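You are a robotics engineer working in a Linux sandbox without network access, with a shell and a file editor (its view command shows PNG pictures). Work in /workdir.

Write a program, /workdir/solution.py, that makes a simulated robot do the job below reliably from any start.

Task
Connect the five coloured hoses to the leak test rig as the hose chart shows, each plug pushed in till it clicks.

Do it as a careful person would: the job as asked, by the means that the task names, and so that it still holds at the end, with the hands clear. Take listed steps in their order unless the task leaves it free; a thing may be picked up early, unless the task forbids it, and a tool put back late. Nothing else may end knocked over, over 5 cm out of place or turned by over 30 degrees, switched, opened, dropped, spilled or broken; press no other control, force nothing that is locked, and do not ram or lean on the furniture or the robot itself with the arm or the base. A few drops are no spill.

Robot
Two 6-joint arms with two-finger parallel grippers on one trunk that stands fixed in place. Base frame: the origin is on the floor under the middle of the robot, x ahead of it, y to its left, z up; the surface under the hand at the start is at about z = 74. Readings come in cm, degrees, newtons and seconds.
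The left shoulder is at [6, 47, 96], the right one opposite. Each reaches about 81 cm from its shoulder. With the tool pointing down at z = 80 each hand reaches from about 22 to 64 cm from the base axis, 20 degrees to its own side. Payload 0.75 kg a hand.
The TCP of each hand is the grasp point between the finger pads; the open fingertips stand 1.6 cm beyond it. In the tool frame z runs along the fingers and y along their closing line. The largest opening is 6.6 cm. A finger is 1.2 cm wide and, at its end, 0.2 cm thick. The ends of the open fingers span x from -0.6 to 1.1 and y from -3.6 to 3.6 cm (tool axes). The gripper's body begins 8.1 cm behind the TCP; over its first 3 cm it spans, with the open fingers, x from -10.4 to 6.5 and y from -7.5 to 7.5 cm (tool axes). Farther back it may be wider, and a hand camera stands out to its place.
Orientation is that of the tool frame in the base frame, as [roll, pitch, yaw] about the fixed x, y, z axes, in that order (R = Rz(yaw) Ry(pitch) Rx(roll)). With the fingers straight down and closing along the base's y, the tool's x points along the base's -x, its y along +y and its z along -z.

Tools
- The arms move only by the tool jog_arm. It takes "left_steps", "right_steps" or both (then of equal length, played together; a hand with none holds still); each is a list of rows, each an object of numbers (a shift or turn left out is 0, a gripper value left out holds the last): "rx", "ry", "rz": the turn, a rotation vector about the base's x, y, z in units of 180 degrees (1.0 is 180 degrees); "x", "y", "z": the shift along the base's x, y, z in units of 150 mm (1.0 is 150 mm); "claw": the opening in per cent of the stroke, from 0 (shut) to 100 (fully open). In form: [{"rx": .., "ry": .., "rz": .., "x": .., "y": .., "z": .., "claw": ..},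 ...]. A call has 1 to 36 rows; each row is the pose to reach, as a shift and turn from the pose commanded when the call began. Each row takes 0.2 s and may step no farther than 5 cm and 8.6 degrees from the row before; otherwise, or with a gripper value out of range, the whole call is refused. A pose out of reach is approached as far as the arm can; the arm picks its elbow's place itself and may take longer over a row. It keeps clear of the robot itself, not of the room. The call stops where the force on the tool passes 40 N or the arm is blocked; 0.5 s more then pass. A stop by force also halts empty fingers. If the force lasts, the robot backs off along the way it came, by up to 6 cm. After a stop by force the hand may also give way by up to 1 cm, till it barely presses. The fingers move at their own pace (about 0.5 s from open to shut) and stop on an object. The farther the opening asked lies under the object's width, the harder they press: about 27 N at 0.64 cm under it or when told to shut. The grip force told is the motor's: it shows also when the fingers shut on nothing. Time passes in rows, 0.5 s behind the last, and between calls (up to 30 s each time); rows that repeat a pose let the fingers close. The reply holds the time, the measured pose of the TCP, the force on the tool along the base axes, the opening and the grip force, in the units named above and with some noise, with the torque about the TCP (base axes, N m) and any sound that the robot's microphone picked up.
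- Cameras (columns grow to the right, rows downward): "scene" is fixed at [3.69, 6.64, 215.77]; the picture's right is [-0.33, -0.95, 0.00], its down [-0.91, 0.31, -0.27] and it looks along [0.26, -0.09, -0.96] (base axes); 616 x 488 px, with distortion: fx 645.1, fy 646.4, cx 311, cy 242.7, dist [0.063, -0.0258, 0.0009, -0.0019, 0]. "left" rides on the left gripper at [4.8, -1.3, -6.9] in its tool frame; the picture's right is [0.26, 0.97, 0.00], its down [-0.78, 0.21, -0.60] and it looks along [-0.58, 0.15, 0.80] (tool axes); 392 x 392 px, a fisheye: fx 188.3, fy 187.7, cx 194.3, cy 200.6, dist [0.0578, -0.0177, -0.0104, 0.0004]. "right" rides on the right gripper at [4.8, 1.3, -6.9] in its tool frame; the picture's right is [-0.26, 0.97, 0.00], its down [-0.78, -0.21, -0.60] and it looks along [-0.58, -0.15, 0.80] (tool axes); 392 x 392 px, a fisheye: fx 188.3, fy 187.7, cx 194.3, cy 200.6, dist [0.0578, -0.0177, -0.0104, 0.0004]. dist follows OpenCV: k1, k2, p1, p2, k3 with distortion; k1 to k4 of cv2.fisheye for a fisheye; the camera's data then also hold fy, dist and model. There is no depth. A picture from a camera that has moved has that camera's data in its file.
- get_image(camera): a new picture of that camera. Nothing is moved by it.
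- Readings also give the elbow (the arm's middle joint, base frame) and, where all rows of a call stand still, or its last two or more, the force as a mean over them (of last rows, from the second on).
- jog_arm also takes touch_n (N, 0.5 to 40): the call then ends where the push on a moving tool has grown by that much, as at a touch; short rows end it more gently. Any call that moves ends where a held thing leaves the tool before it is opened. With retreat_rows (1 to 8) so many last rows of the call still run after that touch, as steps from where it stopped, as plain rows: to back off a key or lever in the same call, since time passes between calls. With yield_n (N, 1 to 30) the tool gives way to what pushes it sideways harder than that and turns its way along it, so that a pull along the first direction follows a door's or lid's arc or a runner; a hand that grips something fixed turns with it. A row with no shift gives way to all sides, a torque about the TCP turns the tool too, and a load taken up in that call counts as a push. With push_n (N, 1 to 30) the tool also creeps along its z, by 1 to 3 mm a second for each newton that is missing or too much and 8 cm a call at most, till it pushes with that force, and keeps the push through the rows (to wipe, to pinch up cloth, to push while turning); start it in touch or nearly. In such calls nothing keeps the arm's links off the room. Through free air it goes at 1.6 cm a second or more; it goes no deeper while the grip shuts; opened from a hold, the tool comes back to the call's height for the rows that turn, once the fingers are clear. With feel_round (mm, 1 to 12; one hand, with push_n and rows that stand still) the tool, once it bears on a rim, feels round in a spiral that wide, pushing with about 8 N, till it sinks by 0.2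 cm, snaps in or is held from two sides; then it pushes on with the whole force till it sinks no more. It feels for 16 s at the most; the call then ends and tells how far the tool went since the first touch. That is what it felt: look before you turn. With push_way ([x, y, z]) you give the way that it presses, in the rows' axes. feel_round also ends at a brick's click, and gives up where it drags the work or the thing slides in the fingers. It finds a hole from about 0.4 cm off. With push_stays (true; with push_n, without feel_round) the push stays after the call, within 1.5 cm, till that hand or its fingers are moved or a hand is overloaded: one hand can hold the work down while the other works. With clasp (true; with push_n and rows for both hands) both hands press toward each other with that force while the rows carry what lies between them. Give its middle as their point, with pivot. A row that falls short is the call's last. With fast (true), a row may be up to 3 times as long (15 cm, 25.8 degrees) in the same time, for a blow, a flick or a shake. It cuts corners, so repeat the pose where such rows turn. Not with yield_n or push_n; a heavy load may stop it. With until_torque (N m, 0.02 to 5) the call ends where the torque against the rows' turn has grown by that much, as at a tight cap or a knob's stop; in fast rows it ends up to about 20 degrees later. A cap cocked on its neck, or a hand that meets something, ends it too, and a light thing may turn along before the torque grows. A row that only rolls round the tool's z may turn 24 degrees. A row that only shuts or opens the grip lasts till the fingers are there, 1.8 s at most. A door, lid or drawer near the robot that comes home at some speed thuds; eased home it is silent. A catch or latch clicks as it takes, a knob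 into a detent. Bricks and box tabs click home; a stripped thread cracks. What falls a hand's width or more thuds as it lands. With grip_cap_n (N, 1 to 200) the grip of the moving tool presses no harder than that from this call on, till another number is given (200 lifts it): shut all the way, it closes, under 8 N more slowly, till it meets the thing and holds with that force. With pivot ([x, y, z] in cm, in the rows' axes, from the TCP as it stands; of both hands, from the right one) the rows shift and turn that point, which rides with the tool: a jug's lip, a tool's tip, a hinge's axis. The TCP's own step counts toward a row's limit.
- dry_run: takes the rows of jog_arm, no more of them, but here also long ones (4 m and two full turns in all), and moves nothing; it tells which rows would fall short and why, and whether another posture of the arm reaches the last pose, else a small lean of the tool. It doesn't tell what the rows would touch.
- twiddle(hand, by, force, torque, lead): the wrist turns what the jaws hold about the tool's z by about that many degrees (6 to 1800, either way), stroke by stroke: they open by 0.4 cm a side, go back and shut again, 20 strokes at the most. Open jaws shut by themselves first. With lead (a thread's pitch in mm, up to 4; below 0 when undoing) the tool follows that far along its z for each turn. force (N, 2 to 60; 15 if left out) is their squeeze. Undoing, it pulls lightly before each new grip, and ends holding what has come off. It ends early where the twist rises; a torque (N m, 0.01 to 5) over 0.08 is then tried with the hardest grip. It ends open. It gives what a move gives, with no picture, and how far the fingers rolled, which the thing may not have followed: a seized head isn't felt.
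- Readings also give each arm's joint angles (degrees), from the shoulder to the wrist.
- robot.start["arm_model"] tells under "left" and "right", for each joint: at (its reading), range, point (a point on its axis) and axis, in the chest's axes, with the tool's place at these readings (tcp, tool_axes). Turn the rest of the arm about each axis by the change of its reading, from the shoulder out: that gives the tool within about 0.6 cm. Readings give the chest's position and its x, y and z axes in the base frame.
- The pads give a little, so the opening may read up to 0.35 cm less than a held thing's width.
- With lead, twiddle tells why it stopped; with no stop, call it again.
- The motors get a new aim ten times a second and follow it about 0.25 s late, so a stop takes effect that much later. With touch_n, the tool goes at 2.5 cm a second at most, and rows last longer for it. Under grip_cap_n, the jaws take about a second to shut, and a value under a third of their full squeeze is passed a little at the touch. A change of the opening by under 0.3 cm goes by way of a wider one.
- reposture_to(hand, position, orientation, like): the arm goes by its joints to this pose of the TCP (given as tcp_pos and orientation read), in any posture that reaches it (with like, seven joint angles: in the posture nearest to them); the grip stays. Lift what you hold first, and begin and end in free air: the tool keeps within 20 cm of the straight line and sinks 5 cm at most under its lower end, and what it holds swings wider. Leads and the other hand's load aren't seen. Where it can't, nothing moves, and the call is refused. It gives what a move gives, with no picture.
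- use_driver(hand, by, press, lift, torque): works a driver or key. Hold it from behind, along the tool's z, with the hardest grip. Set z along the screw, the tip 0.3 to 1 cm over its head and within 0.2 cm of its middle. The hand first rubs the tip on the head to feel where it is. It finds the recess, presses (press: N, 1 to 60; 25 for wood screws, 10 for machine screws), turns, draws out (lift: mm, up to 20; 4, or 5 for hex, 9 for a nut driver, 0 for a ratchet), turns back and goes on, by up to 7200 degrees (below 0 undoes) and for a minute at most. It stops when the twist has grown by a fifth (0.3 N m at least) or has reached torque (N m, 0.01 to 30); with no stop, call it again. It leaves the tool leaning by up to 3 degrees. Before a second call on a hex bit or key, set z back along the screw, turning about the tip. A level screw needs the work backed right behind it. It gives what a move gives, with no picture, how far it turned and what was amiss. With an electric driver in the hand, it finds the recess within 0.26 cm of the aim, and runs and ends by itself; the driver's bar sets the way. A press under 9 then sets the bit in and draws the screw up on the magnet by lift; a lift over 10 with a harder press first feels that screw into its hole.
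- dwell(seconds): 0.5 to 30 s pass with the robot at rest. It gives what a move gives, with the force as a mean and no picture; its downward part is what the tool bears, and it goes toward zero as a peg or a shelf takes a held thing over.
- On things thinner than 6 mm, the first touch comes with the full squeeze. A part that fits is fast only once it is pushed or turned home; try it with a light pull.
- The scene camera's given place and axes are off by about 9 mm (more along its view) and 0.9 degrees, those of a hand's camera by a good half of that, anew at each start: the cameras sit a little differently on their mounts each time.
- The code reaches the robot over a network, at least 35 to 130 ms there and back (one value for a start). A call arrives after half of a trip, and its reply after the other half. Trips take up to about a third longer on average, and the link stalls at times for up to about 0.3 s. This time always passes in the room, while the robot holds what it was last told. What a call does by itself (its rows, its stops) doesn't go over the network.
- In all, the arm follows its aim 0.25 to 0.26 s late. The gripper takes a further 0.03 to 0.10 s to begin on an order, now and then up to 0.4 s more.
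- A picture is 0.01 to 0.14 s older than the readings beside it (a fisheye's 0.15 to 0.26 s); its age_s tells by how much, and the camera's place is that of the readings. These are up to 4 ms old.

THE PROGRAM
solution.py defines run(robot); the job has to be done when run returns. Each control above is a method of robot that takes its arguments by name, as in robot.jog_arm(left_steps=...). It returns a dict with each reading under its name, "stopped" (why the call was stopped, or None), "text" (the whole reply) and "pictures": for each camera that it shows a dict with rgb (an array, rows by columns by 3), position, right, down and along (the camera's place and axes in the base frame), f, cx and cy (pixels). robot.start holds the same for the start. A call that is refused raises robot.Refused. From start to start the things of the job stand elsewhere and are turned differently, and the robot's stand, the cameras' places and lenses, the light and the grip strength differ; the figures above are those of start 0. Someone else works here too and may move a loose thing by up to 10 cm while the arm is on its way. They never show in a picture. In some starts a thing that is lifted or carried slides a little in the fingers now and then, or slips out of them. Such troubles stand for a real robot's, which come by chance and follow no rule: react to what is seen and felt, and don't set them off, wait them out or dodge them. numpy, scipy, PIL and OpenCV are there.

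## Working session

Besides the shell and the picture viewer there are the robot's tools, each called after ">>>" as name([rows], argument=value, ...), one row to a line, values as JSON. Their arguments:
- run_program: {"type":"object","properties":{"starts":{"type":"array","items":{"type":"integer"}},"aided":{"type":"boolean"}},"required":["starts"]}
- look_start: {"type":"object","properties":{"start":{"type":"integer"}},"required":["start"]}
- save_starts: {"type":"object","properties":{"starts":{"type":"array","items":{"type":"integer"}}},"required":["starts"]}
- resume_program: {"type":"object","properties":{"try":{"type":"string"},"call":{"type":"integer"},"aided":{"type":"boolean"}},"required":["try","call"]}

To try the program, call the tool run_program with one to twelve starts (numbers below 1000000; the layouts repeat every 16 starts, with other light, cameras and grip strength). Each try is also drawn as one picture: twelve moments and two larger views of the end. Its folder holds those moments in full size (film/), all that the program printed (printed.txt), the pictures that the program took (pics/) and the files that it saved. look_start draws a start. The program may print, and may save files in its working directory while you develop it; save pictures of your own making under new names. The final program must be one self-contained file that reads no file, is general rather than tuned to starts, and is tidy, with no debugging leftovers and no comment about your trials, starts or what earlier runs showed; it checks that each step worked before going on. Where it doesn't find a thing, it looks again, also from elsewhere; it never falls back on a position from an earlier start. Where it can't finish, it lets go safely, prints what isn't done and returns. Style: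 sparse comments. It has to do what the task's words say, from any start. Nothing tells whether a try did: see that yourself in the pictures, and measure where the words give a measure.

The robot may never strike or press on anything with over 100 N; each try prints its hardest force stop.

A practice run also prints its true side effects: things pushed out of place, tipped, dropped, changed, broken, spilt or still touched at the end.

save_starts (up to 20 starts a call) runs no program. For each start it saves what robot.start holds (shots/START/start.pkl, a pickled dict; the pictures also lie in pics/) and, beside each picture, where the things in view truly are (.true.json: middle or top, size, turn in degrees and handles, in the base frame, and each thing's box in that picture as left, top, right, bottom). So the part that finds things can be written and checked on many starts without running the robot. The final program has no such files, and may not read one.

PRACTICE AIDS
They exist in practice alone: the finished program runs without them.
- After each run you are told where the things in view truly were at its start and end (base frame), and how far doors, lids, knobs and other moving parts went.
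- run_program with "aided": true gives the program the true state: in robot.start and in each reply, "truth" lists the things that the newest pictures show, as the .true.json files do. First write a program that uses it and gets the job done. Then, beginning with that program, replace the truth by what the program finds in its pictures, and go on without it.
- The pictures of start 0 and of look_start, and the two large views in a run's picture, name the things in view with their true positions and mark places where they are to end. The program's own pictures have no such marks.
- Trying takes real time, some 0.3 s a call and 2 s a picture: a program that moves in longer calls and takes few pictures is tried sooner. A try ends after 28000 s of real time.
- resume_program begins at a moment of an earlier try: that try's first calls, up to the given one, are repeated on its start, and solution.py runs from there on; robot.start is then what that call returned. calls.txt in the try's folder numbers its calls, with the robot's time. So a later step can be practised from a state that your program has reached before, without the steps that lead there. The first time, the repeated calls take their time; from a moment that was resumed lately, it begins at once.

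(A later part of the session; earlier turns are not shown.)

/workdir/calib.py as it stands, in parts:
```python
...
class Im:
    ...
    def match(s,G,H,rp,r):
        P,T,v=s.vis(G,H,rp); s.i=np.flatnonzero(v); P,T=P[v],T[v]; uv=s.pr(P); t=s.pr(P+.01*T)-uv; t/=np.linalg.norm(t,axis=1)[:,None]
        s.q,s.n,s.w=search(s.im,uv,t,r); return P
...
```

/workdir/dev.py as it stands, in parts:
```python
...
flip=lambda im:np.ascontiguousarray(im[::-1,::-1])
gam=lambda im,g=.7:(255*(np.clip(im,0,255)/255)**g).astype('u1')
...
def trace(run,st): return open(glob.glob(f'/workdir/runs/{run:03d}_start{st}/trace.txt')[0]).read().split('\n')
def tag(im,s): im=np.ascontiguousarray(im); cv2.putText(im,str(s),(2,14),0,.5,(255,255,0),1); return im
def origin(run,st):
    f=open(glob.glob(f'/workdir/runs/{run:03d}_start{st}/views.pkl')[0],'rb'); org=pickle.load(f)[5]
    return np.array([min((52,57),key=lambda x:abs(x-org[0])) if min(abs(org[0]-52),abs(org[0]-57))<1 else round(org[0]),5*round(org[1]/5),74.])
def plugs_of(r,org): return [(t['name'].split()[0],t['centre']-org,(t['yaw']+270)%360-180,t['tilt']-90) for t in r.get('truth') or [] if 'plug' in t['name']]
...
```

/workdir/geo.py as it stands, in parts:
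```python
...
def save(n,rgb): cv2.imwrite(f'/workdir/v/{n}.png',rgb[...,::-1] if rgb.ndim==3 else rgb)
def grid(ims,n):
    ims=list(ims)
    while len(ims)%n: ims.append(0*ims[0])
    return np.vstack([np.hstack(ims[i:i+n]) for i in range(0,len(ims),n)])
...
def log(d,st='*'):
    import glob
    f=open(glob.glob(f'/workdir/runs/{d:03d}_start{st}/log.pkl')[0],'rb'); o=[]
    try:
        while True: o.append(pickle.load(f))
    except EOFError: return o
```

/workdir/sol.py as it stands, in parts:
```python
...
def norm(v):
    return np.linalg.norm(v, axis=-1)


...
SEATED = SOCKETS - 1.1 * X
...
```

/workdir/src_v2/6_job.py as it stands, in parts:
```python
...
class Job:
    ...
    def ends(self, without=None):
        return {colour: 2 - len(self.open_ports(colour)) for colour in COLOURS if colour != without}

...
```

>>> run_program(starts=[208,209,210,211,212,213,214,215,216,217,218,219])

```text
start 208: the program ran to its end; ended at 664 s after 480 calls; force stops 0; side effects: none; picture: runs/020_start208/film.png
truly, at the start (base frame, cm): black hose middle [28.4, 10.9, 74.4]; black hose plug middle [40.6, 7.2, 74.8], turned -120.0 degrees; black hose plug middle [37.8, 2.0, 74.8], turned -122.0 degrees; blue hose middle [34.2, 23.3, 74.3]; blue hose plug middle [44.6, 30.7, 74.8], turned -67.0 degrees; blue hose plug middle [46.8, 25.8, 74.8], turned -67.0 degrees; yellow hose middle [35.9, -15.9, 74.3]; yellow hose plug middle [48.7, -15.8, 74.8], turned -102.0 degrees; yellow hose plug middle [47.5, -21.1, 74.8], turned -102.0 degrees; red hose middle [38.3, -37.7, 74.3]; red hose plug middle [50.7, -34.5, 74.8], turned -88.0 degrees; red hose plug middle [50.9, -39.9, 74.8], turned -88.0 degrees; green hose middle [35.1,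 3.6, 74.3]; green hose plug middle [47.9, 3.6, 74.8], turned -103.0 degrees; green hose plug middle [46.7, -1.6, 74.8], turned -104.0 degrees
truly, at the end (base frame, cm): black hose middle [43.4, 18.0, 76.6]; black hose plug middle [54.6, 28.5, 79.0], turned -89.0 degrees; black hose plug middle [54.7, 9.5, 79.0], turned -90.0 degrees; blue hose middle [43.5, 14.5, 76.5]; blue hose plug middle [54.7, 19.0, 79.0], turned -91.0 degrees; blue hose plug middle [54.6, 4.0, 79.0], turned -91.0 degrees; yellow hose middle [42.5, -5.9, 76.5]; yellow hose plug middle [54.6, -1.5, 79.0], turned -89.0 degrees; yellow hose plug middle [54.7, -9.5, 79.0], turned -89.0 degrees; red hose middle [43.4, -24.5, 76.8]; red hose plug middle [54.7, -15.0, 79.0], turned -90.0 degrees; red hose plug middle [54.7, -29.5, 79.0], turned -89.0 degrees; green hose middle [43.2, -28.7, 76.6]; green hose plug middle [54.7, -20.5, 79.0], turned -89.0 degrees; green hose plug middle [54.6, -38.7, 79.0], turned -89.0 degrees; hose chart middle [79.1, -0.4, 87.5], turned -88.0 degrees
All five hoses are connected.

start 209: the program ran to its end; ended at 623 s after 444 calls; force stops 2, the hardest at 40 N; side effects: none; picture: runs/020_start209/film.png
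truly, at the start (base frame, cm): black hose middle [34.4, -0.3, 74.4]; black hose plug middle [44.2, 8.1, 74.8], turned -60.0 degrees; black hose plug middle [46.6, 3.4, 74.8], turned -65.0 degrees; blue hose middle [35.4, 26.6, 74.3]; blue hose plug middle [47.7, 22.8, 74.8], turned -119.0 degrees; blue hose plug middle [45.0, 18.1, 74.8], turned -119.0 degrees; yellow hose middle [33.5, -24.7, 74.3]; yellow hose plug middle [45.8, -21.1, 74.8], turned -86.0 degrees; yellow hose plug middle [46.2, -26.5, 74.8], turned -86.0 degrees; red hose middle [29.8, -37.8, 74.3]; red hose plug middle [42.6, -38.2, 74.8], turned -104.0 degrees; red hose plug middle [41.3, -43.4, 74.8], turned -104.0 degrees; green hose middle [39.4, 0.8, 74.4]; green hose plug middle [51.5, -3.5, 74.8], turned -122.0 degrees; green hose plug middle [48.6, -8.1, 74.8], turned -119.0 degrees
truly, at the end (base frame, cm): black hose middle [43.5, 12.3, 76.5]; black hose plug middle [54.6, 23.4, 79.0], turned -88.0 degrees; black hose plug middle [54.7, 4.5, 79.0], turned -89.0 degrees; blue hose middle [42.9, 6.7, 76.5]; blue hose plug middle [54.7, 14.0, 79.0], turned -90.0 degrees; blue hose plug middle [54.7, -1.0, 79.0], turned -92.0 degrees; yellow hose middle [42.7, -10.1, 76.2]; yellow hose plug middle [54.7, -6.5, 79.0], turned -90.0 degrees; yellow hose plug middle [54.7, -14.5, 79.0], turned -90.0 degrees; red hose middle [42.9, -27.4, 76.4]; red hose plug middle [54.7, -20.0, 79.0], turned -90.0 degrees; red hose plug middle [54.7, -34.5, 79.0], turned -89.0 degrees; green hose middle [43.1, -34.7, 76.6]; green hose plug middle [54.7, -25.5, 79.0], turned -90.0 degrees; hose chart middle [79.3, -7.1, 87.5], turned -93.0 degrees
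All five hoses are connected.

start 210: the program ran to its end; ended at 799 s after 609 calls; force stops 3, the hardest at 40 N; side effects: none; picture: runs/020_start210/film.png
truly, at the start (base frame, cm): black hose middle [37.4, 13.4, 74.5]; black hose plug middle [47.8, 19.1, 74.8], turned -83.0 degrees; black hose plug middle [51.3, 13.0, 74.8], turned -84.0 degrees; blue hose middle [28.0, 23.9, 74.3]; blue hose plug middle [37.4, 32.6, 74.8], turned -60.0 degrees; blue hose plug middle [40.1, 27.9, 74.8], turned -60.0 degrees; yellow hose middle [37.9, -14.6, 74.3]; yellow hose plug middle [48.5, -7.3, 74.8], turned -68.0 degrees; yellow hose plug middle [50.5, -12.3, 74.8], turned -68.0 degrees; red hose middle [31.5, -24.5, 74.3]; red hose plug middle [44.2, -22.5, 74.8], turned -93.0 degrees; red hose plug middle [43.9, -27.9, 74.8], turned -93.0 degrees; green hose middle [39.6, 9.7, 74.3]; green hose plug middle [50.9, 3.8, 74.8], turned -128.0 degrees; green hose plug middle [47.5, -0.4, 74.8], turned -130.0 degrees
truly, at the end (base frame, cm): black hose middle [43.4, 27.6, 76.7]; black hose plug middle [54.7, 38.5, 79.0], turned -89.0 degrees; black hose plug middle [54.6, 19.5, 79.0], turned -90.0 degrees; blue hose middle [44.3, 24.8, 76.0]; blue hose plug middle [54.7, 29.0, 79.0], turned -90.0 degrees; blue hose plug middle [54.7, 14.0, 79.0], turned -90.0 degrees; yellow hose middle [42.5, 4.4, 76.7]; yellow hose plug middle [54.7, 8.5, 79.0], turned -90.0 degrees; yellow hose plug middle [54.6, 0.5, 79.0], turned -89.0 degrees; red hose middle [42.9, -12.4, 76.4]; red hose plug middle [54.7, -5.0, 79.0], turned -90.0 degrees; red hose plug middle [54.7, -19.5, 79.0], turned -90.0 degrees; green hose middle [43.1, -19.8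, 76.6]; green hose plug middle [54.6, -10.5, 79.0], turned -89.0 degrees; green hose plug middle [54.7, -28.7, 78.9], turned -91.0 degrees; hose chart middle [77.9, 6.4, 87.5], turned -91.0 degrees
the left arm stopped: stopped in row 4 (left hand): the force on the tool passed its limit at 40 N (the readings are from after the stop); the commanded pose is now the measured one
All five hoses are connected.

start 211: the program ran to its end; ended at 594 s after 418 calls; force stops 0; side effects: none; picture: runs/020_start211/film.png
truly, at the start (base frame, cm): black hose middle [39.6, 8.4, 74.5]; black hose plug middle [49.8, 16.6, 74.8], turned -64.0 degrees; black hose plug middle [51.6, 11.6, 74.8], turned -66.0 degrees; blue hose middle [38.1, 22.9, 74.3]; blue hose plug middle [47.8, 31.2, 74.8], turned -62.0 degrees; blue hose plug middle [50.4, 26.4, 74.8], turned -62.0 degrees; yellow hose middle [36.4, -13.3, 74.3]; yellow hose plug middle [49.2, -13.5, 74.8], turned -103.0 degrees; yellow hose plug middle [47.9, -18.8, 74.8], turned -103.0 degrees; red hose middle [37.5, -33.1, 74.3]; red hose plug middle [49.6, -28.9, 74.8], turned -83.0 degrees; red hose plug middle [50.2, -34.3, 74.8], turned -83.0 degrees; green hose middle [36.6, -0.1, 74.4]; green hose plug middle [49.6, 1.5, 74.8], turned -90.0 degrees; green hose plug middle [48.4, -3.4, 74.8], turned -94.0 degrees
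truly, at the end (base frame, cm): black hose middle [43.5, 23.1, 76.5]; black hose plug middle [54.7, 33.5, 79.0], turned -90.0 degrees; black hose plug middle [54.7, 14.5, 79.0], turned -89.0 degrees; blue hose middle [43.3, 15.7, 75.9]; blue hose plug middle [54.7, 24.0, 79.0], turned -90.0 degrees; blue hose plug middle [54.7, 9.0, 79.0], turned -90.0 degrees; yellow hose middle [42.5, -0.6, 76.6]; yellow hose plug middle [54.7, 3.5, 79.0], turned -89.0 degrees; yellow hose plug middle [54.6, -4.5, 79.0], turned -90.0 degrees; red hose middle [42.8, -17.2, 76.5]; red hose plug middle [54.7, -10.0, 79.0], turned -89.0 degrees; red hose plug middle [54.6, -24.5, 79.0], turned -89.0 degrees; green hose middle [43.2, -23.9, 76.5]; green hose plug middle [54.6, -15.5, 79.0], turned -90.0 degrees; green hose plug middle [54.6, -33.7, 78.9], turned -91.0 degrees; hose chart middle [79.1, -2.4, 87.5], turned -94.0 degrees
All five hoses are connected.

start 212: the program ran to its end; ended at 869 s after 620 calls; force stops 1, the hardest at 40 N; side effects: none; picture: runs/020_start212/film.png
truly, at the start (base frame, cm): black hose middle [31.4, 20.4, 74.3]; black hose plug middle [43.3, 15.8, 74.8], turned -123.0 degrees; black hose plug middle [40.4, 11.3, 74.8], turned -123.0 degrees; blue hose middle [38.5, 37.2, 74.3]; blue hose plug middle [51.0, 40.0, 74.8], turned -90.0 degrees; blue hose plug middle [51.0, 34.6, 74.8], turned -90.0 degrees; yellow hose middle [39.2, -16.7, 74.3]; yellow hose plug middle [51.3, -12.5, 74.8], turned -83.0 degrees; yellow hose plug middle [52.0, -17.8, 74.8], turned -83.0 degrees; red hose middle [28.8, -29.8, 74.3]; red hose plug middle [38.6, -21.6, 74.8], turned -62.0 degrees; red hose plug middle [41.1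, -26.4, 74.8], turned -62.0 degrees; green hose middle [35.0, 2.2, 74.3]; green hose plug middle [47.8, 3.1, 74.8], turned -98.0 degrees; green hose plug middle [47.0, -2.2, 74.8], turned -98.0 degrees
truly, at the end (base frame, cm): black hose middle [43.3, 28.7, 76.6]; black hose plug middle [54.7, 38.5, 79.0], turned -90.0 degrees; black hose plug middle [54.7, 19.5, 79.0], turned -90.0 degrees; blue hose middle [42.7, 21.5, 76.9]; blue hose plug middle [54.7, 29.0, 79.0], turned -90.0 degrees; blue hose plug middle [54.5, 14.0, 79.0], turned -90.0 degrees; yellow hose middle [42.5, 4.4, 76.6]; yellow hose plug middle [54.7, 8.5, 79.0], turned -91.0 degrees; yellow hose plug middle [54.7, 0.5, 79.0], turned -89.0 degrees; red hose middle [43.3, -14.5, 76.7]; red hose plug middle [54.7, -5.0, 79.0], turned -89.0 degrees; red hose plug middle [54.7, -19.5, 79.0], turned -90.0 degrees; green hose middle [43.1, -18.6, 76.6]; green hose plug middle [54.6, -10.5, 79.0], turned -90.0 degrees; green hose plug middle [54.6, -28.7, 79.0], turned -90.0 degrees; hose chart middle [78.7, 4.7, 87.5], turned -92.0 degrees
the blue plug is no longer there
the right arm stopped: stopped in row 4 (right hand): the force on the tool passed its limit at 40 N (the readings are from after the stop); the commanded pose is now the measured one
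All five hoses are connected.

start 213: the program ran to its end; ended at 528 s after 395 calls; force stops 0; side effects: none; picture: runs/020_start213/film.png
truly, at the start (base frame, cm): black hose middle [37.3, 22.6, 74.3]; black hose plug middle [49.8, 20.0, 74.8], turned -114.0 degrees; black hose plug middle [47.6, 15.1, 74.8], turned -114.0 degrees; blue hose middle [27.6, 25.7, 74.4]; blue hose plug middle [39.8, 28.8, 74.8], turned -91.0 degrees; blue hose plug middle [40.5, 22.9, 74.8], turned -88.0 degrees; yellow hose middle [28.4, -15.1, 74.3]; yellow hose plug middle [40.0, -9.8, 74.8], turned -78.0 degrees; yellow hose plug middle [41.2, -15.1, 74.8], turned -78.0 degrees; red hose middle [34.4, -30.7, 74.3]; red hose plug middle [46.7, -27.1, 74.8], turned -86.0 degrees; red hose plug middle [47.1, -32.5, 74.8], turned -86.0 degrees; green hose middle [34.6, 7.8, 74.3]; green hose plug middle [47.4, 8.2, 74.8], turned -100.0 degrees; green hose plug middle [46.4, 2.9, 74.8], turned -100.0 degrees
truly, at the end (base frame, cm): black hose middle [43.4, 23.1, 76.6]; black hose plug middle [54.7, 33.5, 79.0], turned -89.0 degrees; black hose plug middle [54.7, 14.5, 79.0], turned -90.0 degrees; blue hose middle [43.7, 19.7, 76.7]; blue hose plug middle [54.7, 24.0, 79.0], turned -90.0 degrees; blue hose plug middle [54.7, 9.0, 79.0], turned -90.0 degrees; yellow hose middle [42.5, -0.2, 76.6]; yellow hose plug middle [54.7, 3.5, 79.0], turned -90.0 degrees; yellow hose plug middle [54.6, -4.5, 79.0], turned -90.0 degrees; red hose middle [42.8, -17.4, 76.4]; red hose plug middle [54.7, -10.0, 79.0], turned -89.0 degrees; red hose plug middle [54.6, -24.5, 79.0], turned -89.0 degrees; green hose middle [43.1, -24.7, 76.7]; green hose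 plug middle [54.7, -15.5, 79.0], turned -90.0 degrees; green hose plug middle [54.7, -33.7, 79.0], turned -90.0 degrees; hose chart middle [78.7, -6.1, 87.5], turned -89.0 degrees
All five hoses are connected.

start 214: the program ran to its end; ended at 652 s after 491 calls; force stops 0; side effects: none; picture: runs/020_start214/film.png
truly, at the start (base frame, cm): black hose middle [28.6, 2.1, 74.3]; black hose plug middle [37.9, 10.9, 74.8], turned -63.0 degrees; black hose plug middle [40.3, 6.7, 74.8], turned -57.0 degrees; blue hose middle [31.4, 22.5, 74.3]; blue hose plug middle [42.2, 29.5, 74.8], turned -69.0 degrees; blue hose plug middle [44.1, 24.5, 74.8], turned -69.0 degrees; yellow hose middle [33.3, -18.3, 74.4]; yellow hose plug middle [45.4, -14.4, 74.8], turned -91.0 degrees; yellow hose plug middle [46.1, -19.8, 74.8], turned -84.0 degrees; red hose middle [30.8, -21.2, 74.6]; red hose plug middle [42.7, -25.5, 74.8], turned -118.0 degrees; red hose plug middle [40.3, -29.9, 74.8], turned -121.0 degrees; green hose middle [37.5, 4.9, 74.4]; green hose plug middle [49.1, 10.2, 74.8], turned -77.0 degrees; green hose plug middle [50.2, 5.0, 74.8], turned -77.0 degrees
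truly, at the end (base frame, cm): black hose middle [43.6, 21.8, 76.5]; black hose plug middle [54.6, 33.4, 79.0], turned -89.0 degrees; black hose plug middle [54.6, 14.5, 79.0], turned -89.0 degrees; blue hose middle [43.0, 17.7, 76.5]; blue hose plug middle [54.7, 24.0, 79.0], turned -90.0 degrees; blue hose plug middle [54.6, 9.0, 79.0], turned -90.0 degrees; yellow hose middle [44.4, -5.4, 76.4]; yellow hose plug middle [54.7, 3.5, 79.0], turned -89.0 degrees; yellow hose plug middle [54.7, -4.5, 79.0], turned -90.0 degrees; red hose middle [44.1, -13.3, 76.7]; red hose plug middle [54.7, -10.0, 79.0], turned -90.0 degrees; red hose plug middle [54.6, -24.5, 79.0], turned -90.0 degrees; green hose middle [43.1, -24.6, 76.5]; green hose plug middle [54.7, -15.5, 79.0], turned -89.0 degrees; green hose plug middle [54.7, -33.7, 79.0], turned -90.0 degrees; hose chart middle [80.0, 5.4, 87.5], turned -89.0 degrees
All five hoses are connected.

start 215: the program ran to its end; ended at 691 s after 508 calls; force stops 0; side effects: none; picture: runs/020_start215/film.png
truly, at the start (base frame, cm): black hose middle [32.6, 9.3, 74.4]; black hose plug middle [45.1, 12.1, 74.8], turned -90.0 degrees; black hose plug middle [45.0, 6.6, 74.8], turned -90.0 degrees; blue hose middle [38.5, 14.6, 74.3]; blue hose plug middle [47.8, 23.3, 74.8], turned -59.0 degrees; blue hose plug middle [50.6, 18.7, 74.8], turned -59.0 degrees; yellow hose middle [30.1, -8.8, 74.4]; yellow hose plug middle [43.3, -9.8, 74.8], turned -100.0 degrees; yellow hose plug middle [41.3, -13.5, 74.8], turned -98.0 degrees; red hose middle [36.7, -29.7, 74.3]; red hose plug middle [48.7, -25.4, 74.8], turned -82.0 degrees; red hose plug middle [49.4, -30.8, 74.8], turned -82.0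 degrees; green hose middle [38.6, -3.5, 74.3]; green hose plug middle [50.7, 0.8, 74.8], turned -82.0 degrees; green hose plug middle [51.2, -4.6, 74.8], turned -82.0 degrees
truly, at the end (base frame, cm): black hose middle [43.2, 23.8, 76.6]; black hose plug middle [54.6, 33.5, 79.0], turned -90.0 degrees; black hose plug middle [54.7, 14.5, 79.0], turned -90.0 degrees; blue hose middle [44.7, 21.0, 77.0]; blue hose plug middle [54.6, 24.0, 79.0], turned -90.0 degrees; blue hose plug middle [54.7, 9.0, 79.0], turned -90.0 degrees; yellow hose middle [43.1, 0.2, 76.2]; yellow hose plug middle [54.7, 3.5, 79.0], turned -90.0 degrees; yellow hose plug middle [54.7, -4.5, 79.0], turned -89.0 degrees; red hose middle [43.4, -19.5, 76.7]; red hose plug middle [54.7, -10.0, 79.0], turned -90.0 degrees; red hose plug middle [54.7, -24.5, 79.0], turned -89.0 degrees; green hose middle [43.2, -23.6, 76.6]; green hose plug middle [54.6, -15.5, 79.0], turned -90.0 degrees; green hose plug middle [54.7, -33.7, 79.0], turned -89.0 degrees; hose chart middle [80.0, 5.1, 87.5], turned -91.0 degrees
the black plug is no longer there
the black plug is no longer there
the black plug is no longer there
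All five hoses are connected.

start 216: the program ran to its end; ended at 521 s after 383 calls; force stops 0; side effects: none; picture: runs/020_start216/film.png
truly, at the start (base frame, cm): black hose middle [35.8, 15.2, 74.3]; black hose plug middle [47.9, 19.4, 74.8], turned -83.0 degrees; black hose plug middle [48.6, 14.0, 74.8], turned -83.0 degrees; blue hose middle [31.9, 36.0, 74.3]; blue hose plug middle [43.7, 41.0, 74.8], turned -79.0 degrees; blue hose plug middle [44.7, 35.7, 74.8], turned -79.0 degrees; yellow hose middle [32.4, -10.0, 74.4]; yellow hose plug middle [45.3, -9.3, 74.8], turned -94.0 degrees; yellow hose plug middle [44.3, -14.4, 74.8], turned -99.0 degrees; red hose middle [38.4, -27.5, 74.3]; red hose plug middle [51.0, -25.3, 74.8], turned -92.0 degrees; red hose plug middle [50.8, -30.7, 74.8], turned -92.0 degrees; green hose middle [33.7, -6.0, 74.5]; green hose plug middle [43.7, 2.1, 74.8], turned -66.0 degrees; green hose plug middle [46.0, -2.7, 74.8], turned -64.0 degrees
truly, at the end (base frame, cm): black hose middle [44.2, 26.9, 76.7]; black hose plug middle [54.7, 38.5, 79.0], turned -90.0 degrees; black hose plug middle [54.7, 19.5, 79.0], turned -90.0 degrees; blue hose middle [43.0, 22.8, 76.6]; blue hose plug middle [54.7, 29.0, 79.0], turned -90.0 degrees; blue hose plug middle [54.7, 14.0, 79.0], turned -91.0 degrees; yellow hose middle [47.5, -2.3, 78.7]; yellow hose plug middle [54.7, 8.5, 79.0], turned -89.0 degrees; yellow hose plug middle [54.6, 0.5, 79.0], turned -89.0 degrees; red hose middle [42.9, -12.0, 76.2]; red hose plug middle [54.6, -5.0, 79.0], turned -89.0 degrees; red hose plug middle [54.6, -19.5, 79.0], turned -90.0 degrees; green hose middle [43.1, -19.0, 77.2]; green hose plug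 middle [54.6, -10.5, 79.0], turned -90.0 degrees; green hose plug middle [54.7, -28.7, 79.0], turned -5.0 degrees; hose chart middle [78.8, 0.8, 87.5], turned -93.0 degrees
All five hoses are connected.

start 217: the program ran to its end; ended at 591 s after 431 calls; force stops 0; side effects: none; picture: runs/020_start217/film.png
truly, at the start (base frame, cm): black hose middle [29.4, 16.9, 74.4]; black hose plug middle [41.1, 22.0, 74.8], turned -80.0 degrees; black hose plug middle [42.1, 16.7, 74.8], turned -79.0 degrees; blue hose middle [31.0, 35.3, 74.3]; blue hose plug middle [43.7, 36.6, 74.8], turned -97.0 degrees; blue hose plug middle [43.1, 31.2, 74.8], turned -97.0 degrees; yellow hose middle [30.8, -2.7, 74.3]; yellow hose plug middle [43.3, -5.8, 74.8], turned -116.0 degrees; yellow hose plug middle [40.9, -10.7, 74.8], turned -116.0 degrees; red hose middle [30.4, -15.0, 74.3]; red hose plug middle [43.1, -16.2, 74.8], turned -107.0 degrees; red hose plug middle [41.5, -21.3, 74.8], turned -107.0 degrees; green hose middle [28.8, 9.3, 74.3]; green hose plug middle [40.9, 5.8, 74.8], turned -114.0 degrees; green hose plug middle [38.8, 1.0, 74.8], turned -119.0 degrees
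truly, at the end (base frame, cm): black hose middle [38.3, 28.7, 76.5]; black hose plug middle [49.7, 38.5, 79.0], turned -90.0 degrees; black hose plug middle [49.7, 19.5, 79.0], turned -91.0 degrees; blue hose middle [39.6, 26.0, 76.7]; blue hose plug middle [49.6, 29.0, 79.0], turned -90.0 degrees; blue hose plug middle [49.7, 14.0, 79.0], turned -90.0 degrees; yellow hose middle [37.5, 4.1, 76.6]; yellow hose plug middle [49.7, 8.5, 79.0], turned -90.0 degrees; yellow hose plug middle [49.7, 0.5, 79.0], turned -90.0 degrees; red hose middle [38.4, -14.5, 76.7]; red hose plug middle [49.7, -5.0, 79.0], turned -90.0 degrees; red hose plug middle [49.7, -19.5, 79.0], turned -89.0 degrees; green hose middle [38.2, -18.6, 76.6]; green hose plug middle [49.7, -10.5, 79.0], turned -90.0 degrees; green hose plug middle [49.7, -28.7, 79.0], turned -90.0 degrees; hose chart middle [74.1, 7.1, 87.5], turned -88.0 degrees
All five hoses are connected.

start 218: the program ran to its end; ended at 579 s after 430 calls; force stops 0; side effects: none; picture: runs/020_start218/film.png
truly, at the start (base frame, cm): black hose middle [28.2, 15.3, 74.3]; black hose plug middle [40.9, 14.0, 74.8], turned -108.0 degrees; black hose plug middle [39.3, 8.9, 74.8], turned -108.0 degrees; blue hose middle [31.6, 35.8, 74.3]; blue hose plug middle [43.2, 30.5, 74.8], turned -127.0 degrees; blue hose plug middle [40.0, 26.2, 74.8], turned -127.0 degrees; yellow hose middle [33.4, -15.4, 74.3]; yellow hose plug middle [45.8, -12.1, 74.8], turned -87.0 degrees; yellow hose plug middle [46.0, -17.5, 74.8], turned -87.0 degrees; red hose middle [32.9, -26.4, 74.3]; red hose plug middle [45.0, -22.3, 74.8], turned -83.0 degrees; red hose plug middle [45.6, -27.6, 74.8], turned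 -83.0 degrees; green hose middle [29.3, -2.6, 74.3]; green hose plug middle [41.9, -0.7, 74.8], turned -94.0 degrees; green hose plug middle [41.6, -6.1, 74.8], turned -94.0 degrees
truly, at the end (base frame, cm): black hose middle [38.4, 22.8, 76.7]; black hose plug middle [49.6, 33.5, 79.0], turned -90.0 degrees; black hose plug middle [49.7, 14.5, 79.0], turned -91.0 degrees; blue hose middle [38.7, 19.6, 76.7]; blue hose plug middle [49.7, 24.0, 79.0], turned -90.0 degrees; blue hose plug middle [49.7, 9.0, 79.0], turned -92.0 degrees; yellow hose middle [37.5, -0.9, 76.6]; yellow hose plug middle [49.7, 3.5, 79.0], turned -89.0 degrees; yellow hose plug middle [49.7, -4.5, 79.0], turned -90.0 degrees; red hose middle [37.8, -17.4, 76.4]; red hose plug middle [49.7, -10.0, 79.0], turned -89.0 degrees; red hose plug middle [49.6, -24.5, 79.0], turned -90.0 degrees; green hose middle [38.1, -24.8, 76.7]; green hose plug middle [49.6, -15.5, 79.0], turned -89.0 degrees; green hose plug middle [49.7, -33.7, 79.0], turned -90.0 degrees; hose chart middle [73.8, -1.5, 87.5], turned -89.0 degrees
All five hoses are connected.

start 219: the program ran to its end; ended at 573 s after 415 calls; force stops 0; side effects: none; picture: runs/020_start219/film.png
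truly, at the start (base frame, cm): black hose middle [38.1, 8.2, 74.3]; black hose plug middle [51.7, 8.5, 74.8], turned -93.0 degrees; black hose plug middle [49.0, 3.9, 74.8], turned -97.0 degrees; blue hose middle [38.5, 15.9, 74.3]; blue hose plug middle [50.9, 19.3, 74.8], turned -87.0 degrees; blue hose plug middle [51.2, 13.9, 74.8], turned -87.0 degrees; yellow hose middle [34.9, -20.8, 74.3]; yellow hose plug middle [46.8, -16.1, 74.8], turned -81.0 degrees; yellow hose plug middle [47.6, -21.4, 74.8], turned -81.0 degrees; red hose middle [38.2, -35.8, 74.3]; red hose plug middle [51.0, -34.5, 74.8], turned -96.0 degrees; red hose plug middle [50.4, -39.9, 74.8], turned -96.0 degrees; green hose middle [37.6, -1.2, 74.3]; green hose plug middle [50.3, -2.1, 74.8], turned -103.0 degrees; green hose plug middle [48.9, -7.3, 74.8], turned -107.0 degrees
truly, at the end (base frame, cm): black hose middle [43.3, 18.3, 76.7]; black hose plug middle [54.7, 28.5, 79.0], turned -90.0 degrees; black hose plug middle [54.6, 9.5, 79.0], turned -90.0 degrees; blue hose middle [44.5, 15.4, 76.1]; blue hose plug middle [54.7, 19.0, 79.0], turned -90.0 degrees; blue hose plug middle [54.6, 4.0, 78.9], turned -90.0 degrees; yellow hose middle [42.5, -5.3, 76.6]; yellow hose plug middle [54.7, -1.5, 79.0], turned -90.0 degrees; yellow hose plug middle [54.7, -9.5, 79.0], turned -90.0 degrees; red hose middle [42.8, -22.3, 76.5]; red hose plug middle [54.7, -15.0, 79.0], turned -89.0 degrees; red hose plug middle [54.6, -29.5, 79.0], turned -90.0 degrees; green hose middle [43.1, -29.8, 76.6]; green hose plug middle [54.7, -20.5, 79.0], turned -90.0 degrees; hose chart middle [79.2, -2.9, 87.5], turned -93.0 degrees
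the right arm stopped: stopped in row 8 (right hand): the held thing left the tool; the commanded pose is now the measured one
All five hoses are connected.
```

```bash
cd /workdir; cp -r src src_v8; cp solution.py solution_run020.py; ls runs/020_start212 runs/020_start212/film; ls runs/020_start212/pics | tail -30 | tr '\n' ' '; head -5 runs/020_start212/calls.txt | cut -c1-400; grep -n -i -E "stop|snap|pop|thud" runs/020_start212/calls.txt | cut -c1-250 | head -40
```

```text
runs/020_start212:
calls.txt
film
film.png
pics
printed.txt
solution.py

runs/020_start212/film:
00_0s.png
01_37s.png
02_76s.png
03_114s.png
04_159s.png
05_223s.png
06_278s.png
07_385s.png
08_529s.png
09_654s.png
10_765s.png
11_869s.png
611_right.json 611_right.png 620_right.json 620_right.png 623_right.json 623_right.png 626_right.json 626_right.png 640_left.json 640_left.png 643_left.json 643_left.png 646_left.json 646_left.png 649_left.json 649_left.png 652_left.json 652_left.png 656_left.json 656_left.png 660_right.json 660_right.png 665_right.json 665_right.png 668_right.json 668_right.png 671_right.json 671_right.png 674_right.json 674_right.png 1 2.0 s reposture_to
2 3.1 s dwell
3 3.2 s get_image
4 6.4 s reposture_to
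5 7.5 s dwell
```

```bash
cd /workdir && cat > ends.py <<'EOF'
# ends.py RUN st:count .. : last pictures of clean runs ; st:a-b = pictures numbered a..b
from dev import *
from PIL import Image
run=int(sys.argv[1]); ims=[]
for a in sys.argv[2:]:
    st,c=a.split(':'); fs=sorted(glob.glob(f'runs/{run:03d}_start{st}/pics/*.png'),key=lambda f:int(f.split('/')[-1].split('_')[0]))
    if '-' in c: lo,hi=map(int,c.split('-')); fs=[f for f in fs if lo<=int(f.split('/')[-1].split('_')[0])<=hi]
    else: fs=fs[-int(c):]
    ims+=[tag(flip(gam(np.array(Image.open(f).convert('RGB')),.85)),st+':'+f.split('/')[-1][:-4]) for f in fs if 'scene' not in f]
g=grid(ims,4 if len(ims)<=12 else 6 if len(ims)<=24 else 8)
save('a',cv2.resize(g,None,fx=1568/g.shape[1],fy=1568/g.shape[1],interpolation=cv2.INTER_AREA) if g.shape[1]>1568 else g)
EOF
python ends.py 20 209:1 219:1 212:6-0 212:640-660; cat runs/020_start212/printed.txt
```

```text
the blue plug is no longer there
the right arm stopped: stopped in row 4 (right hand): the force on the tool passed its limit at 40 N (the readings are from after the stop); the commanded pose is now the measured one
All five hoses are connected.
```

View /workdir/v/a.png

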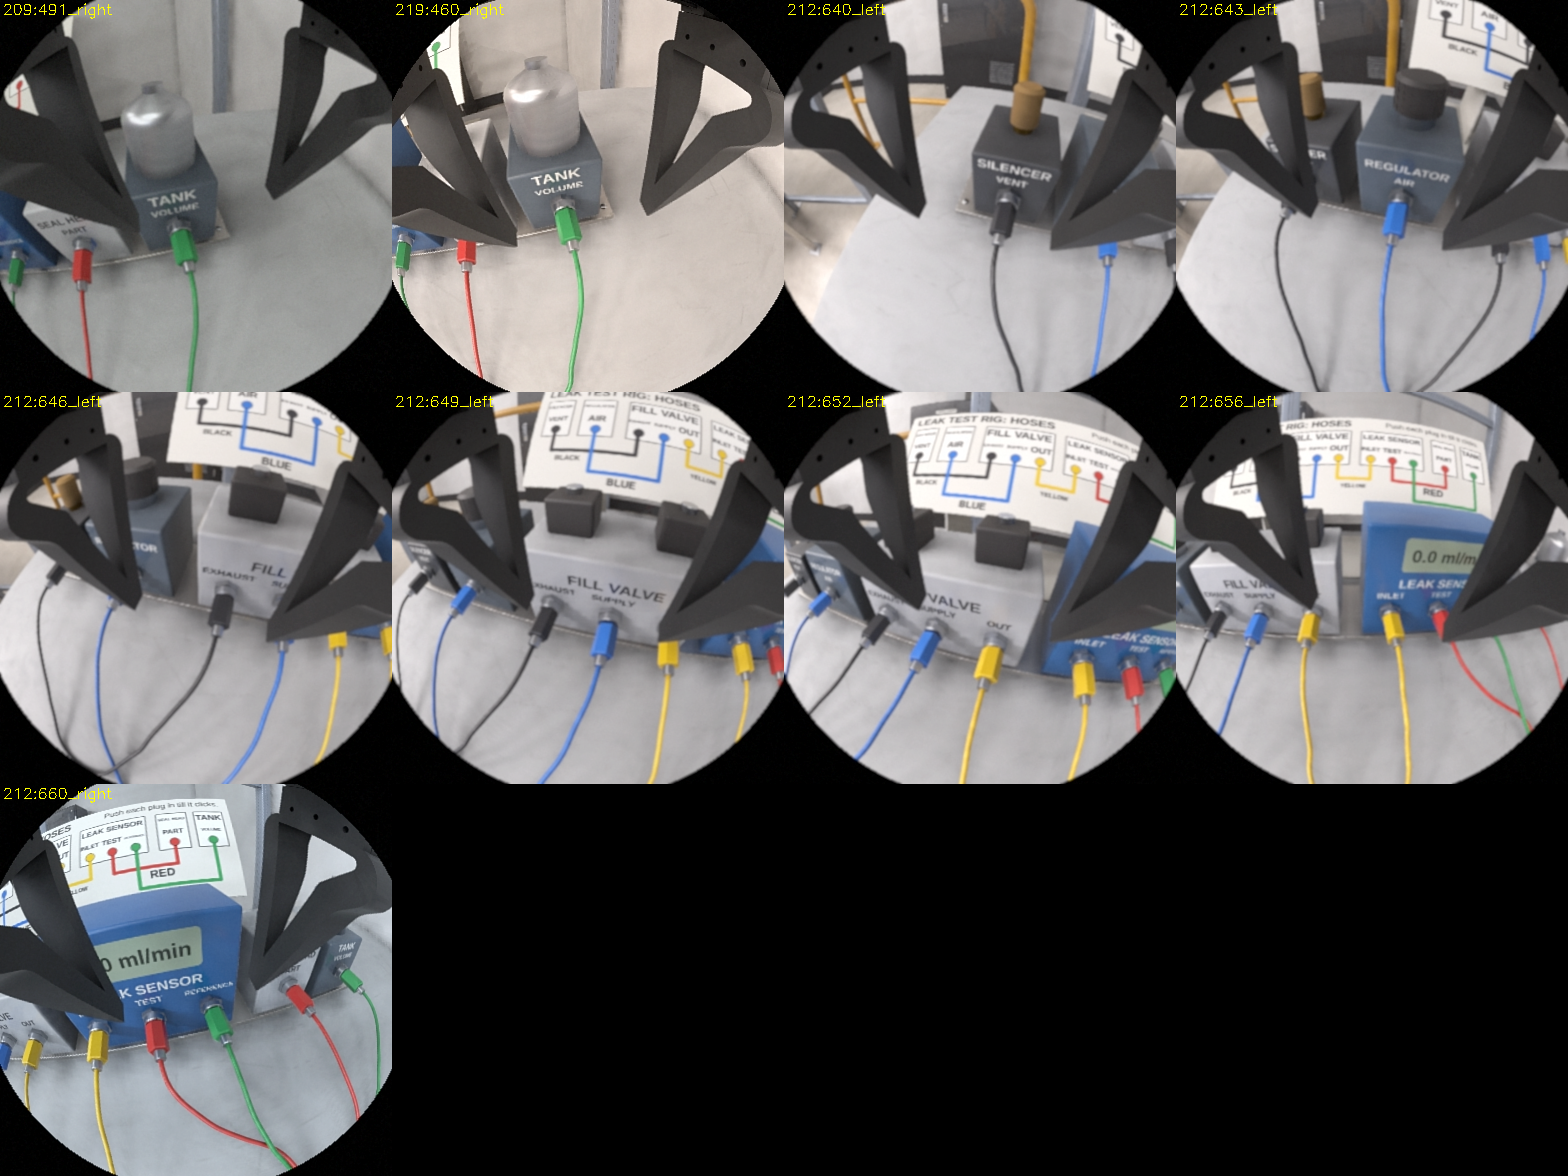

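```bash
cd /workdir && cat pushes.py | head -30; cat > t55.py <<'EOF'
from dev import *
import re
O=[]
for run in (15,18,19):
  for d in sorted(glob.glob(f'runs/0{run}_start*')):
    st=int(d.split('start')[1]); L=log(run,st); org=origin(run,st); T=trace(run,st); port=None
    for l in T:
        m=re.match(r'\s*(\d+)\s+> insert \((\w+), (\w+), (\d)',l)
        if m: side,col,port=m[2],m[3],int(m[4])
        if '> press_home' in l: port=None
        m=re.match(r'\s*(\d+)\s+> push',l)
        if m: n0=int(m[1])
        m=re.match(r'\s*(\d+)\s+< push True',l)
        if m and port is not None:
            n=int(m[1]); g=[]
            for k in range(n,len(L)):
                g+=[(k,SEATED[port,0]-t[1][0]) for t in plugs_of(L[k][2],org) if t[0]==col and norm(t[1]-SEATED[port])<1.2]
            xs=[L[k][2][side+'_tcp_pos'][0] for k in (n-2,n-1,n,n+1) if side+'_tcp_pos' in L[k][2]]
            kc=[k for k in range(n0,n+1) if L[k][2].get('heard')][0]
            if g: O.append((run,st,n,port,side=='left',n-n0-1,n-kc,g[0][1],g[-1][1],max(x[1] for x in g),xs[-2]-xs[-3],xs[-1]-xs[-2]))
O=np.array(O,float); pickle.dump(O,open('G.pkl','wb'))
for c in (7,8): print(np.percentile(O[:,c],[0,5,25,50,75,90,95,98,100]))
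print(O[O[:,7]>.07]); print(O[(O[:,7]<=.07)&(O[:,8]>.09)])
EOF
python t55.py
```

```text
from dev import *
import re
run=int(sys.argv[1]); A=[]; verb=sys.argv[2]=='v'
for st in sys.argv[2+verb:]:
    L,V=views(run,st); org=origin(run,st); rows=[]; seat=[]
    for l in trace(run,st):
        m=re.match(r'\s*(\d+)\s+(.*)',l)
        if not m: continue
        n,t=int(m[1]),m[2]
        if t.startswith('> insert'): port=int(t[-2]); col=t.split(',')[1].strip(); k=0
        if t.startswith('> press_home'): port=None
        if t.startswith('< fit_held'): fh=t[11:]
        if t.startswith('> push'): n0=n; contact=np.array(re.search(r'\[(.*?)\]',t)[1].split(),float)
        if t.startswith('< push') and port is not None:
            v=V[max(x for x in V if x<n0)]; h=v.h; ok='True' in t; tr=lambda i:min(plugs_of(L[i][2],org),key=lambda q:norm(q[1]-SEATED[port]))
            a=tr(n0); e=tr(n-1); p0=pose(v.last,h)[0]; est=v.p+pose(L[n0][2],h)[0]-p0-contact
            if ok: seat.append(tr(n+2)[1]-SEATED[port])
            rows.append((n0,h[0],port,k,ok,a[1]-SOCKETS[port]+NOSE*X,a[2],a[3],est,e[1]-SOCKETS[port]+NOSE*X,n-1-n0,v.match,fh[-5:-1],v.op)); k+=1
    b=np.median(seat,0); print('start',st,'bias',b,'first try %d/%d'%(sum(r[4] for r in rows if r[3]==0),sum(r[3]==0 for r in rows)))
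    for r in rows:
        A.append(np.r_[r[4],r[5]-b,r[6],r[7],r[8],r[10]])
        if verb and not r[4] and r[3]<3: print(' ',*r[:4],(r[5]-b).round(1),'h%d p%d'%r[6:8],'est',r[8].round(1),'end',(r[9]-b).round(1),r[10],'m%.2f'%r[11],*r[12:])
A=np.array(A)
for ok in(1,0): B=A[A[:,0]==ok,1:]; print(ok,len(B),np.median(B,0),1.48*np.median(abs(B-np.median(B,0)),0))
[-0.03 -0.03 -0.03 -0.03 -0.03  0.07  0.07  0.07  0.47]
[-0.03 -0.03 -0.03 -0.03 -0.03  0.07  0.07  0.07  0.17]
[[ 19.   149.   746.     0.     1.     6.     1.     0.47   0.17   0.57  -0.55  -2.31]]
[[ 15.   125.   338.     6.     0.     4.     1.    -0.03   0.17   0.17   0.01   0.01]
 [ 18.   140.   369.     2.     1.     3.     1.    -0.03   0.17   0.17  -0.01   0.03]]
```

```bash
cd /workdir && for s in 209 210 212 219; do echo $s $(grep reposture runs/020_start$s/calls.txt | cut -d' ' -f1); done; cat > cc.py <<'EOF'
# cc.py RUN st a b : calls of a clean run with picture numbers
import sys,glob
run,st,a,b=map(int,sys.argv[1:5]); d=f'runs/{run:03d}_start{st}'
fs=sorted([f.split('/')[-1][:-4] for f in glob.glob(d+'/pics/*.png') if not f.split('/')[-1].startswith('000')],key=lambda f:int(f.split('_')[0])); k=0; t0=0; o=[]
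for l in open(d+'/calls.txt'):
    n,t,_,name=l.split()[:4]; s=name[0]+'%.1f'%(float(t)-t0); t0=float(t)
    if name=='get_image': s='[%s=%s]'%(n,fs[k]); k+=1
    if a<=int(n)<=b and name!='dwell': o.append(s)
print(' '.join(o))
EOF
python cc.py 20 210 0 330; echo; python cc.py 20 212 200 600
```

```text
209 1 4 169
210 1 4 235 279 386
212 1 4 372
219 1 4 241
r2.0 [3=003_left] r3.0 [6=007_right] j3.3 j2.1 [10=012_left] j3.4 [13=016_left] [15=018_right] j5.1 [18=022_left] j3.5 [21=026_left] j2.2 j1.8 j0.9 j1.0 j0.9 j1.0 j2.0 j2.6 [31=038_left] j2.9 [34=042_left] j2.6 j0.8 j1.1 j1.2 j1.4 [41=050_left] j2.6 [44=054_left] j2.3 j0.7 j1.0 j1.2 j1.2 j1.2 j0.9 j1.6 j1.6 [55=067_left] [57=069_right] j5.4 [60=073_left] j4.3 [63=077_left] j2.0 j1.6 j1.0 j1.0 j0.7 j1.0 j2.0 j3.0 [73=089_left] j2.4 [76=092_left] j2.4 j0.8 j0.9 j1.4 j1.4 [83=100_left] j2.0 [86=104_left] j2.0 j0.8 j0.8 j0.9 j1.1 j1.3 j1.6 j1.6 [96=116_left] [98=118_right] j5.0 [101=122_left] j3.3 [104=125_left] j2.2 j1.8 j0.9 j1.0 j0.8 j1.0 j2.0 [113=136_left] j3.7 [116=139_left] j2.3 [119=143_left] j2.3 j0.8 j0.7 j1.0 j0.8 j1.0 j1.1 j1.0 j1.6 j1.8 [131=156_left] [133=158_right] j5.1 [136=162_left] j3.2 [139=165_left] j2.3 j1.8 j1.0 j1.2 j0.7 j1.0 j1.0 j1.0 j2.2 [150=177_left] j2.2 [153=181_left] j2.6 [156=184_left] j2.7 [159=187_left] j6.2 j1.4 [163=192_left] j6.6 [166=195_left] j2.4 j1.4 [170=200_left] j2.4 [173=203_left] j2.3 j0.8 j1.0 j0.7 j1.0 j1.2 j0.8 j0.9 j1.2 j1.6 [185=216_left] j4.1 j0.8 j0.9 j2.4 j2.0 [192=224_left] [194=226_right] j4.6 [197=229_left] j3.5 [200=233_left] j2.3 j1.7 j1.0 j1.2 j0.8 j0.9 j2.0 [209=242_left] j1.9 [212=246_left] j2.6 [215=249_left] j2.4 [218=252_left] j2.1 j0.7 j1.1 j1.0 j1.2 j1.1 j1.4 j1.2 j1.6 [229=264_left] j3.7 j1.2 j0.9 j2.2 j1.4 r0.8 [237=272_left] [239=275_right] j4.8 [242=278_left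] j7.1 [245=281_left] j2.2 j1.8 j0.8 j0.9 j0.8 j1.0 j2.0 [254=291_left] j2.2 [257=294_left] j3.1 [260=297_left] j2.3 [263=300_left] j2.3 j0.8 j0.9 j0.8 j1.0 j1.3 j1.0 j1.0 j1.2 j1.4 j1.8 j1.6 j1.1 j2.2 j1.6 r0.8 [281=320_left] [283=322_right] j4.9 [286=325_left] j3.3 [289=328_left] j2.2 j1.8 j0.9 j1.2 j0.8 j0.9 j2.0 [298=338_left] j2.0 [301=341_left] j2.6 [304=344_left] j2.5 [307=347_left] j2.5 j0.8 j1.1 j0.8 j1.2 j1.6 [315=356_left] j2.4 [318=359_left] j2.4 j0.7 j0.8 j1.2 j1.6 [325=366_left] j2.5 [328=369_left] j2.2 j0.8

[201=235_left] j2.0 [204=238_left] j4.6 j0.9 j1.7 j2.2 j1.4 [211=246_left] [213=248_right] j4.6 [216=251_left] j3.3 [219=255_left] j2.3 j1.8 j1.6 j1.0 j0.9 j1.1 j2.0 [228=264_left] j2.6 [231=268_left] j3.7 j1.0 j1.0 j2.2 j1.7 [238=275_left] [240=277_right] j4.5 [243=281_left] j3.5 [246=284_left] j2.4 j1.8 j1.8 j1.2 j1.0 j1.0 j2.0 j1.6 [256=295_left] j2.5 [259=298_left] j2.5 j0.8 j1.1 j1.2 j1.0 j1.0 j1.2 j1.1 j1.2 j1.6 [271=310_left] j2.3 [274=314_left] j2.3 j0.8 j1.0 j1.3 j1.0 j1.0 j1.2 j1.3 j1.2 j1.6 j2.3 j1.2 j1.5 j2.2 j1.7 [291=332_left] [293=334_right] j4.3 [296=337_left] j3.0 [299=340_left] j2.2 j1.8 j1.8 j1.1 j0.8 j1.0 j2.0 j2.0 [309=351_left] j2.4 [312=354_left] j2.2 j0.8 j1.0 j1.2 j1.3 j1.2 j1.2 j1.0 j1.6 j1.6 [324=367_left] [326=369_right] j4.7 j1.7 [330=373_right] j3.3 [333=376_right] j2.4 j2.1 j1.5 j1.0 j1.0 j1.2 j2.0 j3.8 j2.9 [344=388_right] j2.4 [347=391_right] j2.2 j0.8 j1.0 j1.3 j1.6 [354=398_right] j2.7 [357=402_right] j2.6 j0.8 j1.0 j1.3 j1.2 j1.3 j1.1 j1.3 j1.3 j1.8 j1.7 j1.4 j2.5 j2.0 r0.8 j1.9 [375=420_left] [377=423_right] j4.6 [380=426_left] j3.6 [383=429_left] j2.3 j1.6 j1.0 j1.2 j1.0 j1.1 j2.0 j2.2 j2.6 [394=440_left] j2.3 [397=444_left] j2.2 j1.0 j1.0 j1.0 j1.3 j1.2 j1.0 j1.6 j1.6 [408=455_left] [410=457_right] j4.3 j1.6 [414=461_right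] j3.9 [417=464_right] j2.2 j1.8 j1.1 j1.0 j1.0 j1.0 j2.0 j2.7 [427=475_right] j2.4 [430=478_right] j2.4 j0.8 j1.0 j1.0 j1.1 j1.2 j1.2 j1.9 j1.6 j2.0 j1.8 [443=492_left] [445=494_right] j4.3 j1.4 [449=498_right] j3.7 [452=501_right] j2.3 j1.8 j1.5 j1.0 j1.0 j1.0 j2.0 j3.0 [462=511_right] j2.4 [465=515_right] j2.3 j1.0 j1.0 j1.0 j1.3 j1.2 j1.5 j1.6 j1.8 j1.8 [477=527_left] [479=529_right] j4.4 [482=532_right] j3.8 [485=535_right] j2.2 j1.8 j1.0 j1.0 j0.8 j1.0 j2.0 j2.6 [495=546_right] j2.3 [498=549_right] j2.2 j0.8 j1.0 j0.8 j1.1 j1.2 j1.4 j1.6 j1.6 [509=560_left] [511=562_right] j4.0 j1.9 [515=566_right] j2.8 [518=569_right] j2.2 j1.8 j1.8 j1.1 j0.8 j1.0 j2.0 [527=579_right] j1.9 [530=582_right] j5.4 j2.7 [534=586_right] j2.2 [537=589_right] j2.5 j0.8 j0.8 j1.0 j1.0 j1.3 j1.0 j1.6 j1.6 j1.8 [549=602_left] [551=604_right] j3.8 j1.9 [555=608_right] j4.2 [558=611_right] j1.9 j1.8 j1.0 j1.2 j0.9 j1.0 j2.0 [567=620_right] j3.9 [570=623_right] j2.4 [573=626_right] j2.5 j0.8 j1.0 j1.5 j1.2 j0.9 j1.2 j1.0 j1.6 j1.6 j1.7 [586=640_left] j5.4 [589=643_left] j2.4 [592=646_left] j2.1 [595=649_left] j2.3 [598=652_left] j2.6 j1.5
```

```bash
cd /workdir && python ends.py 20 210:224-272 212:388-429 
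```

```text
(no output)
```

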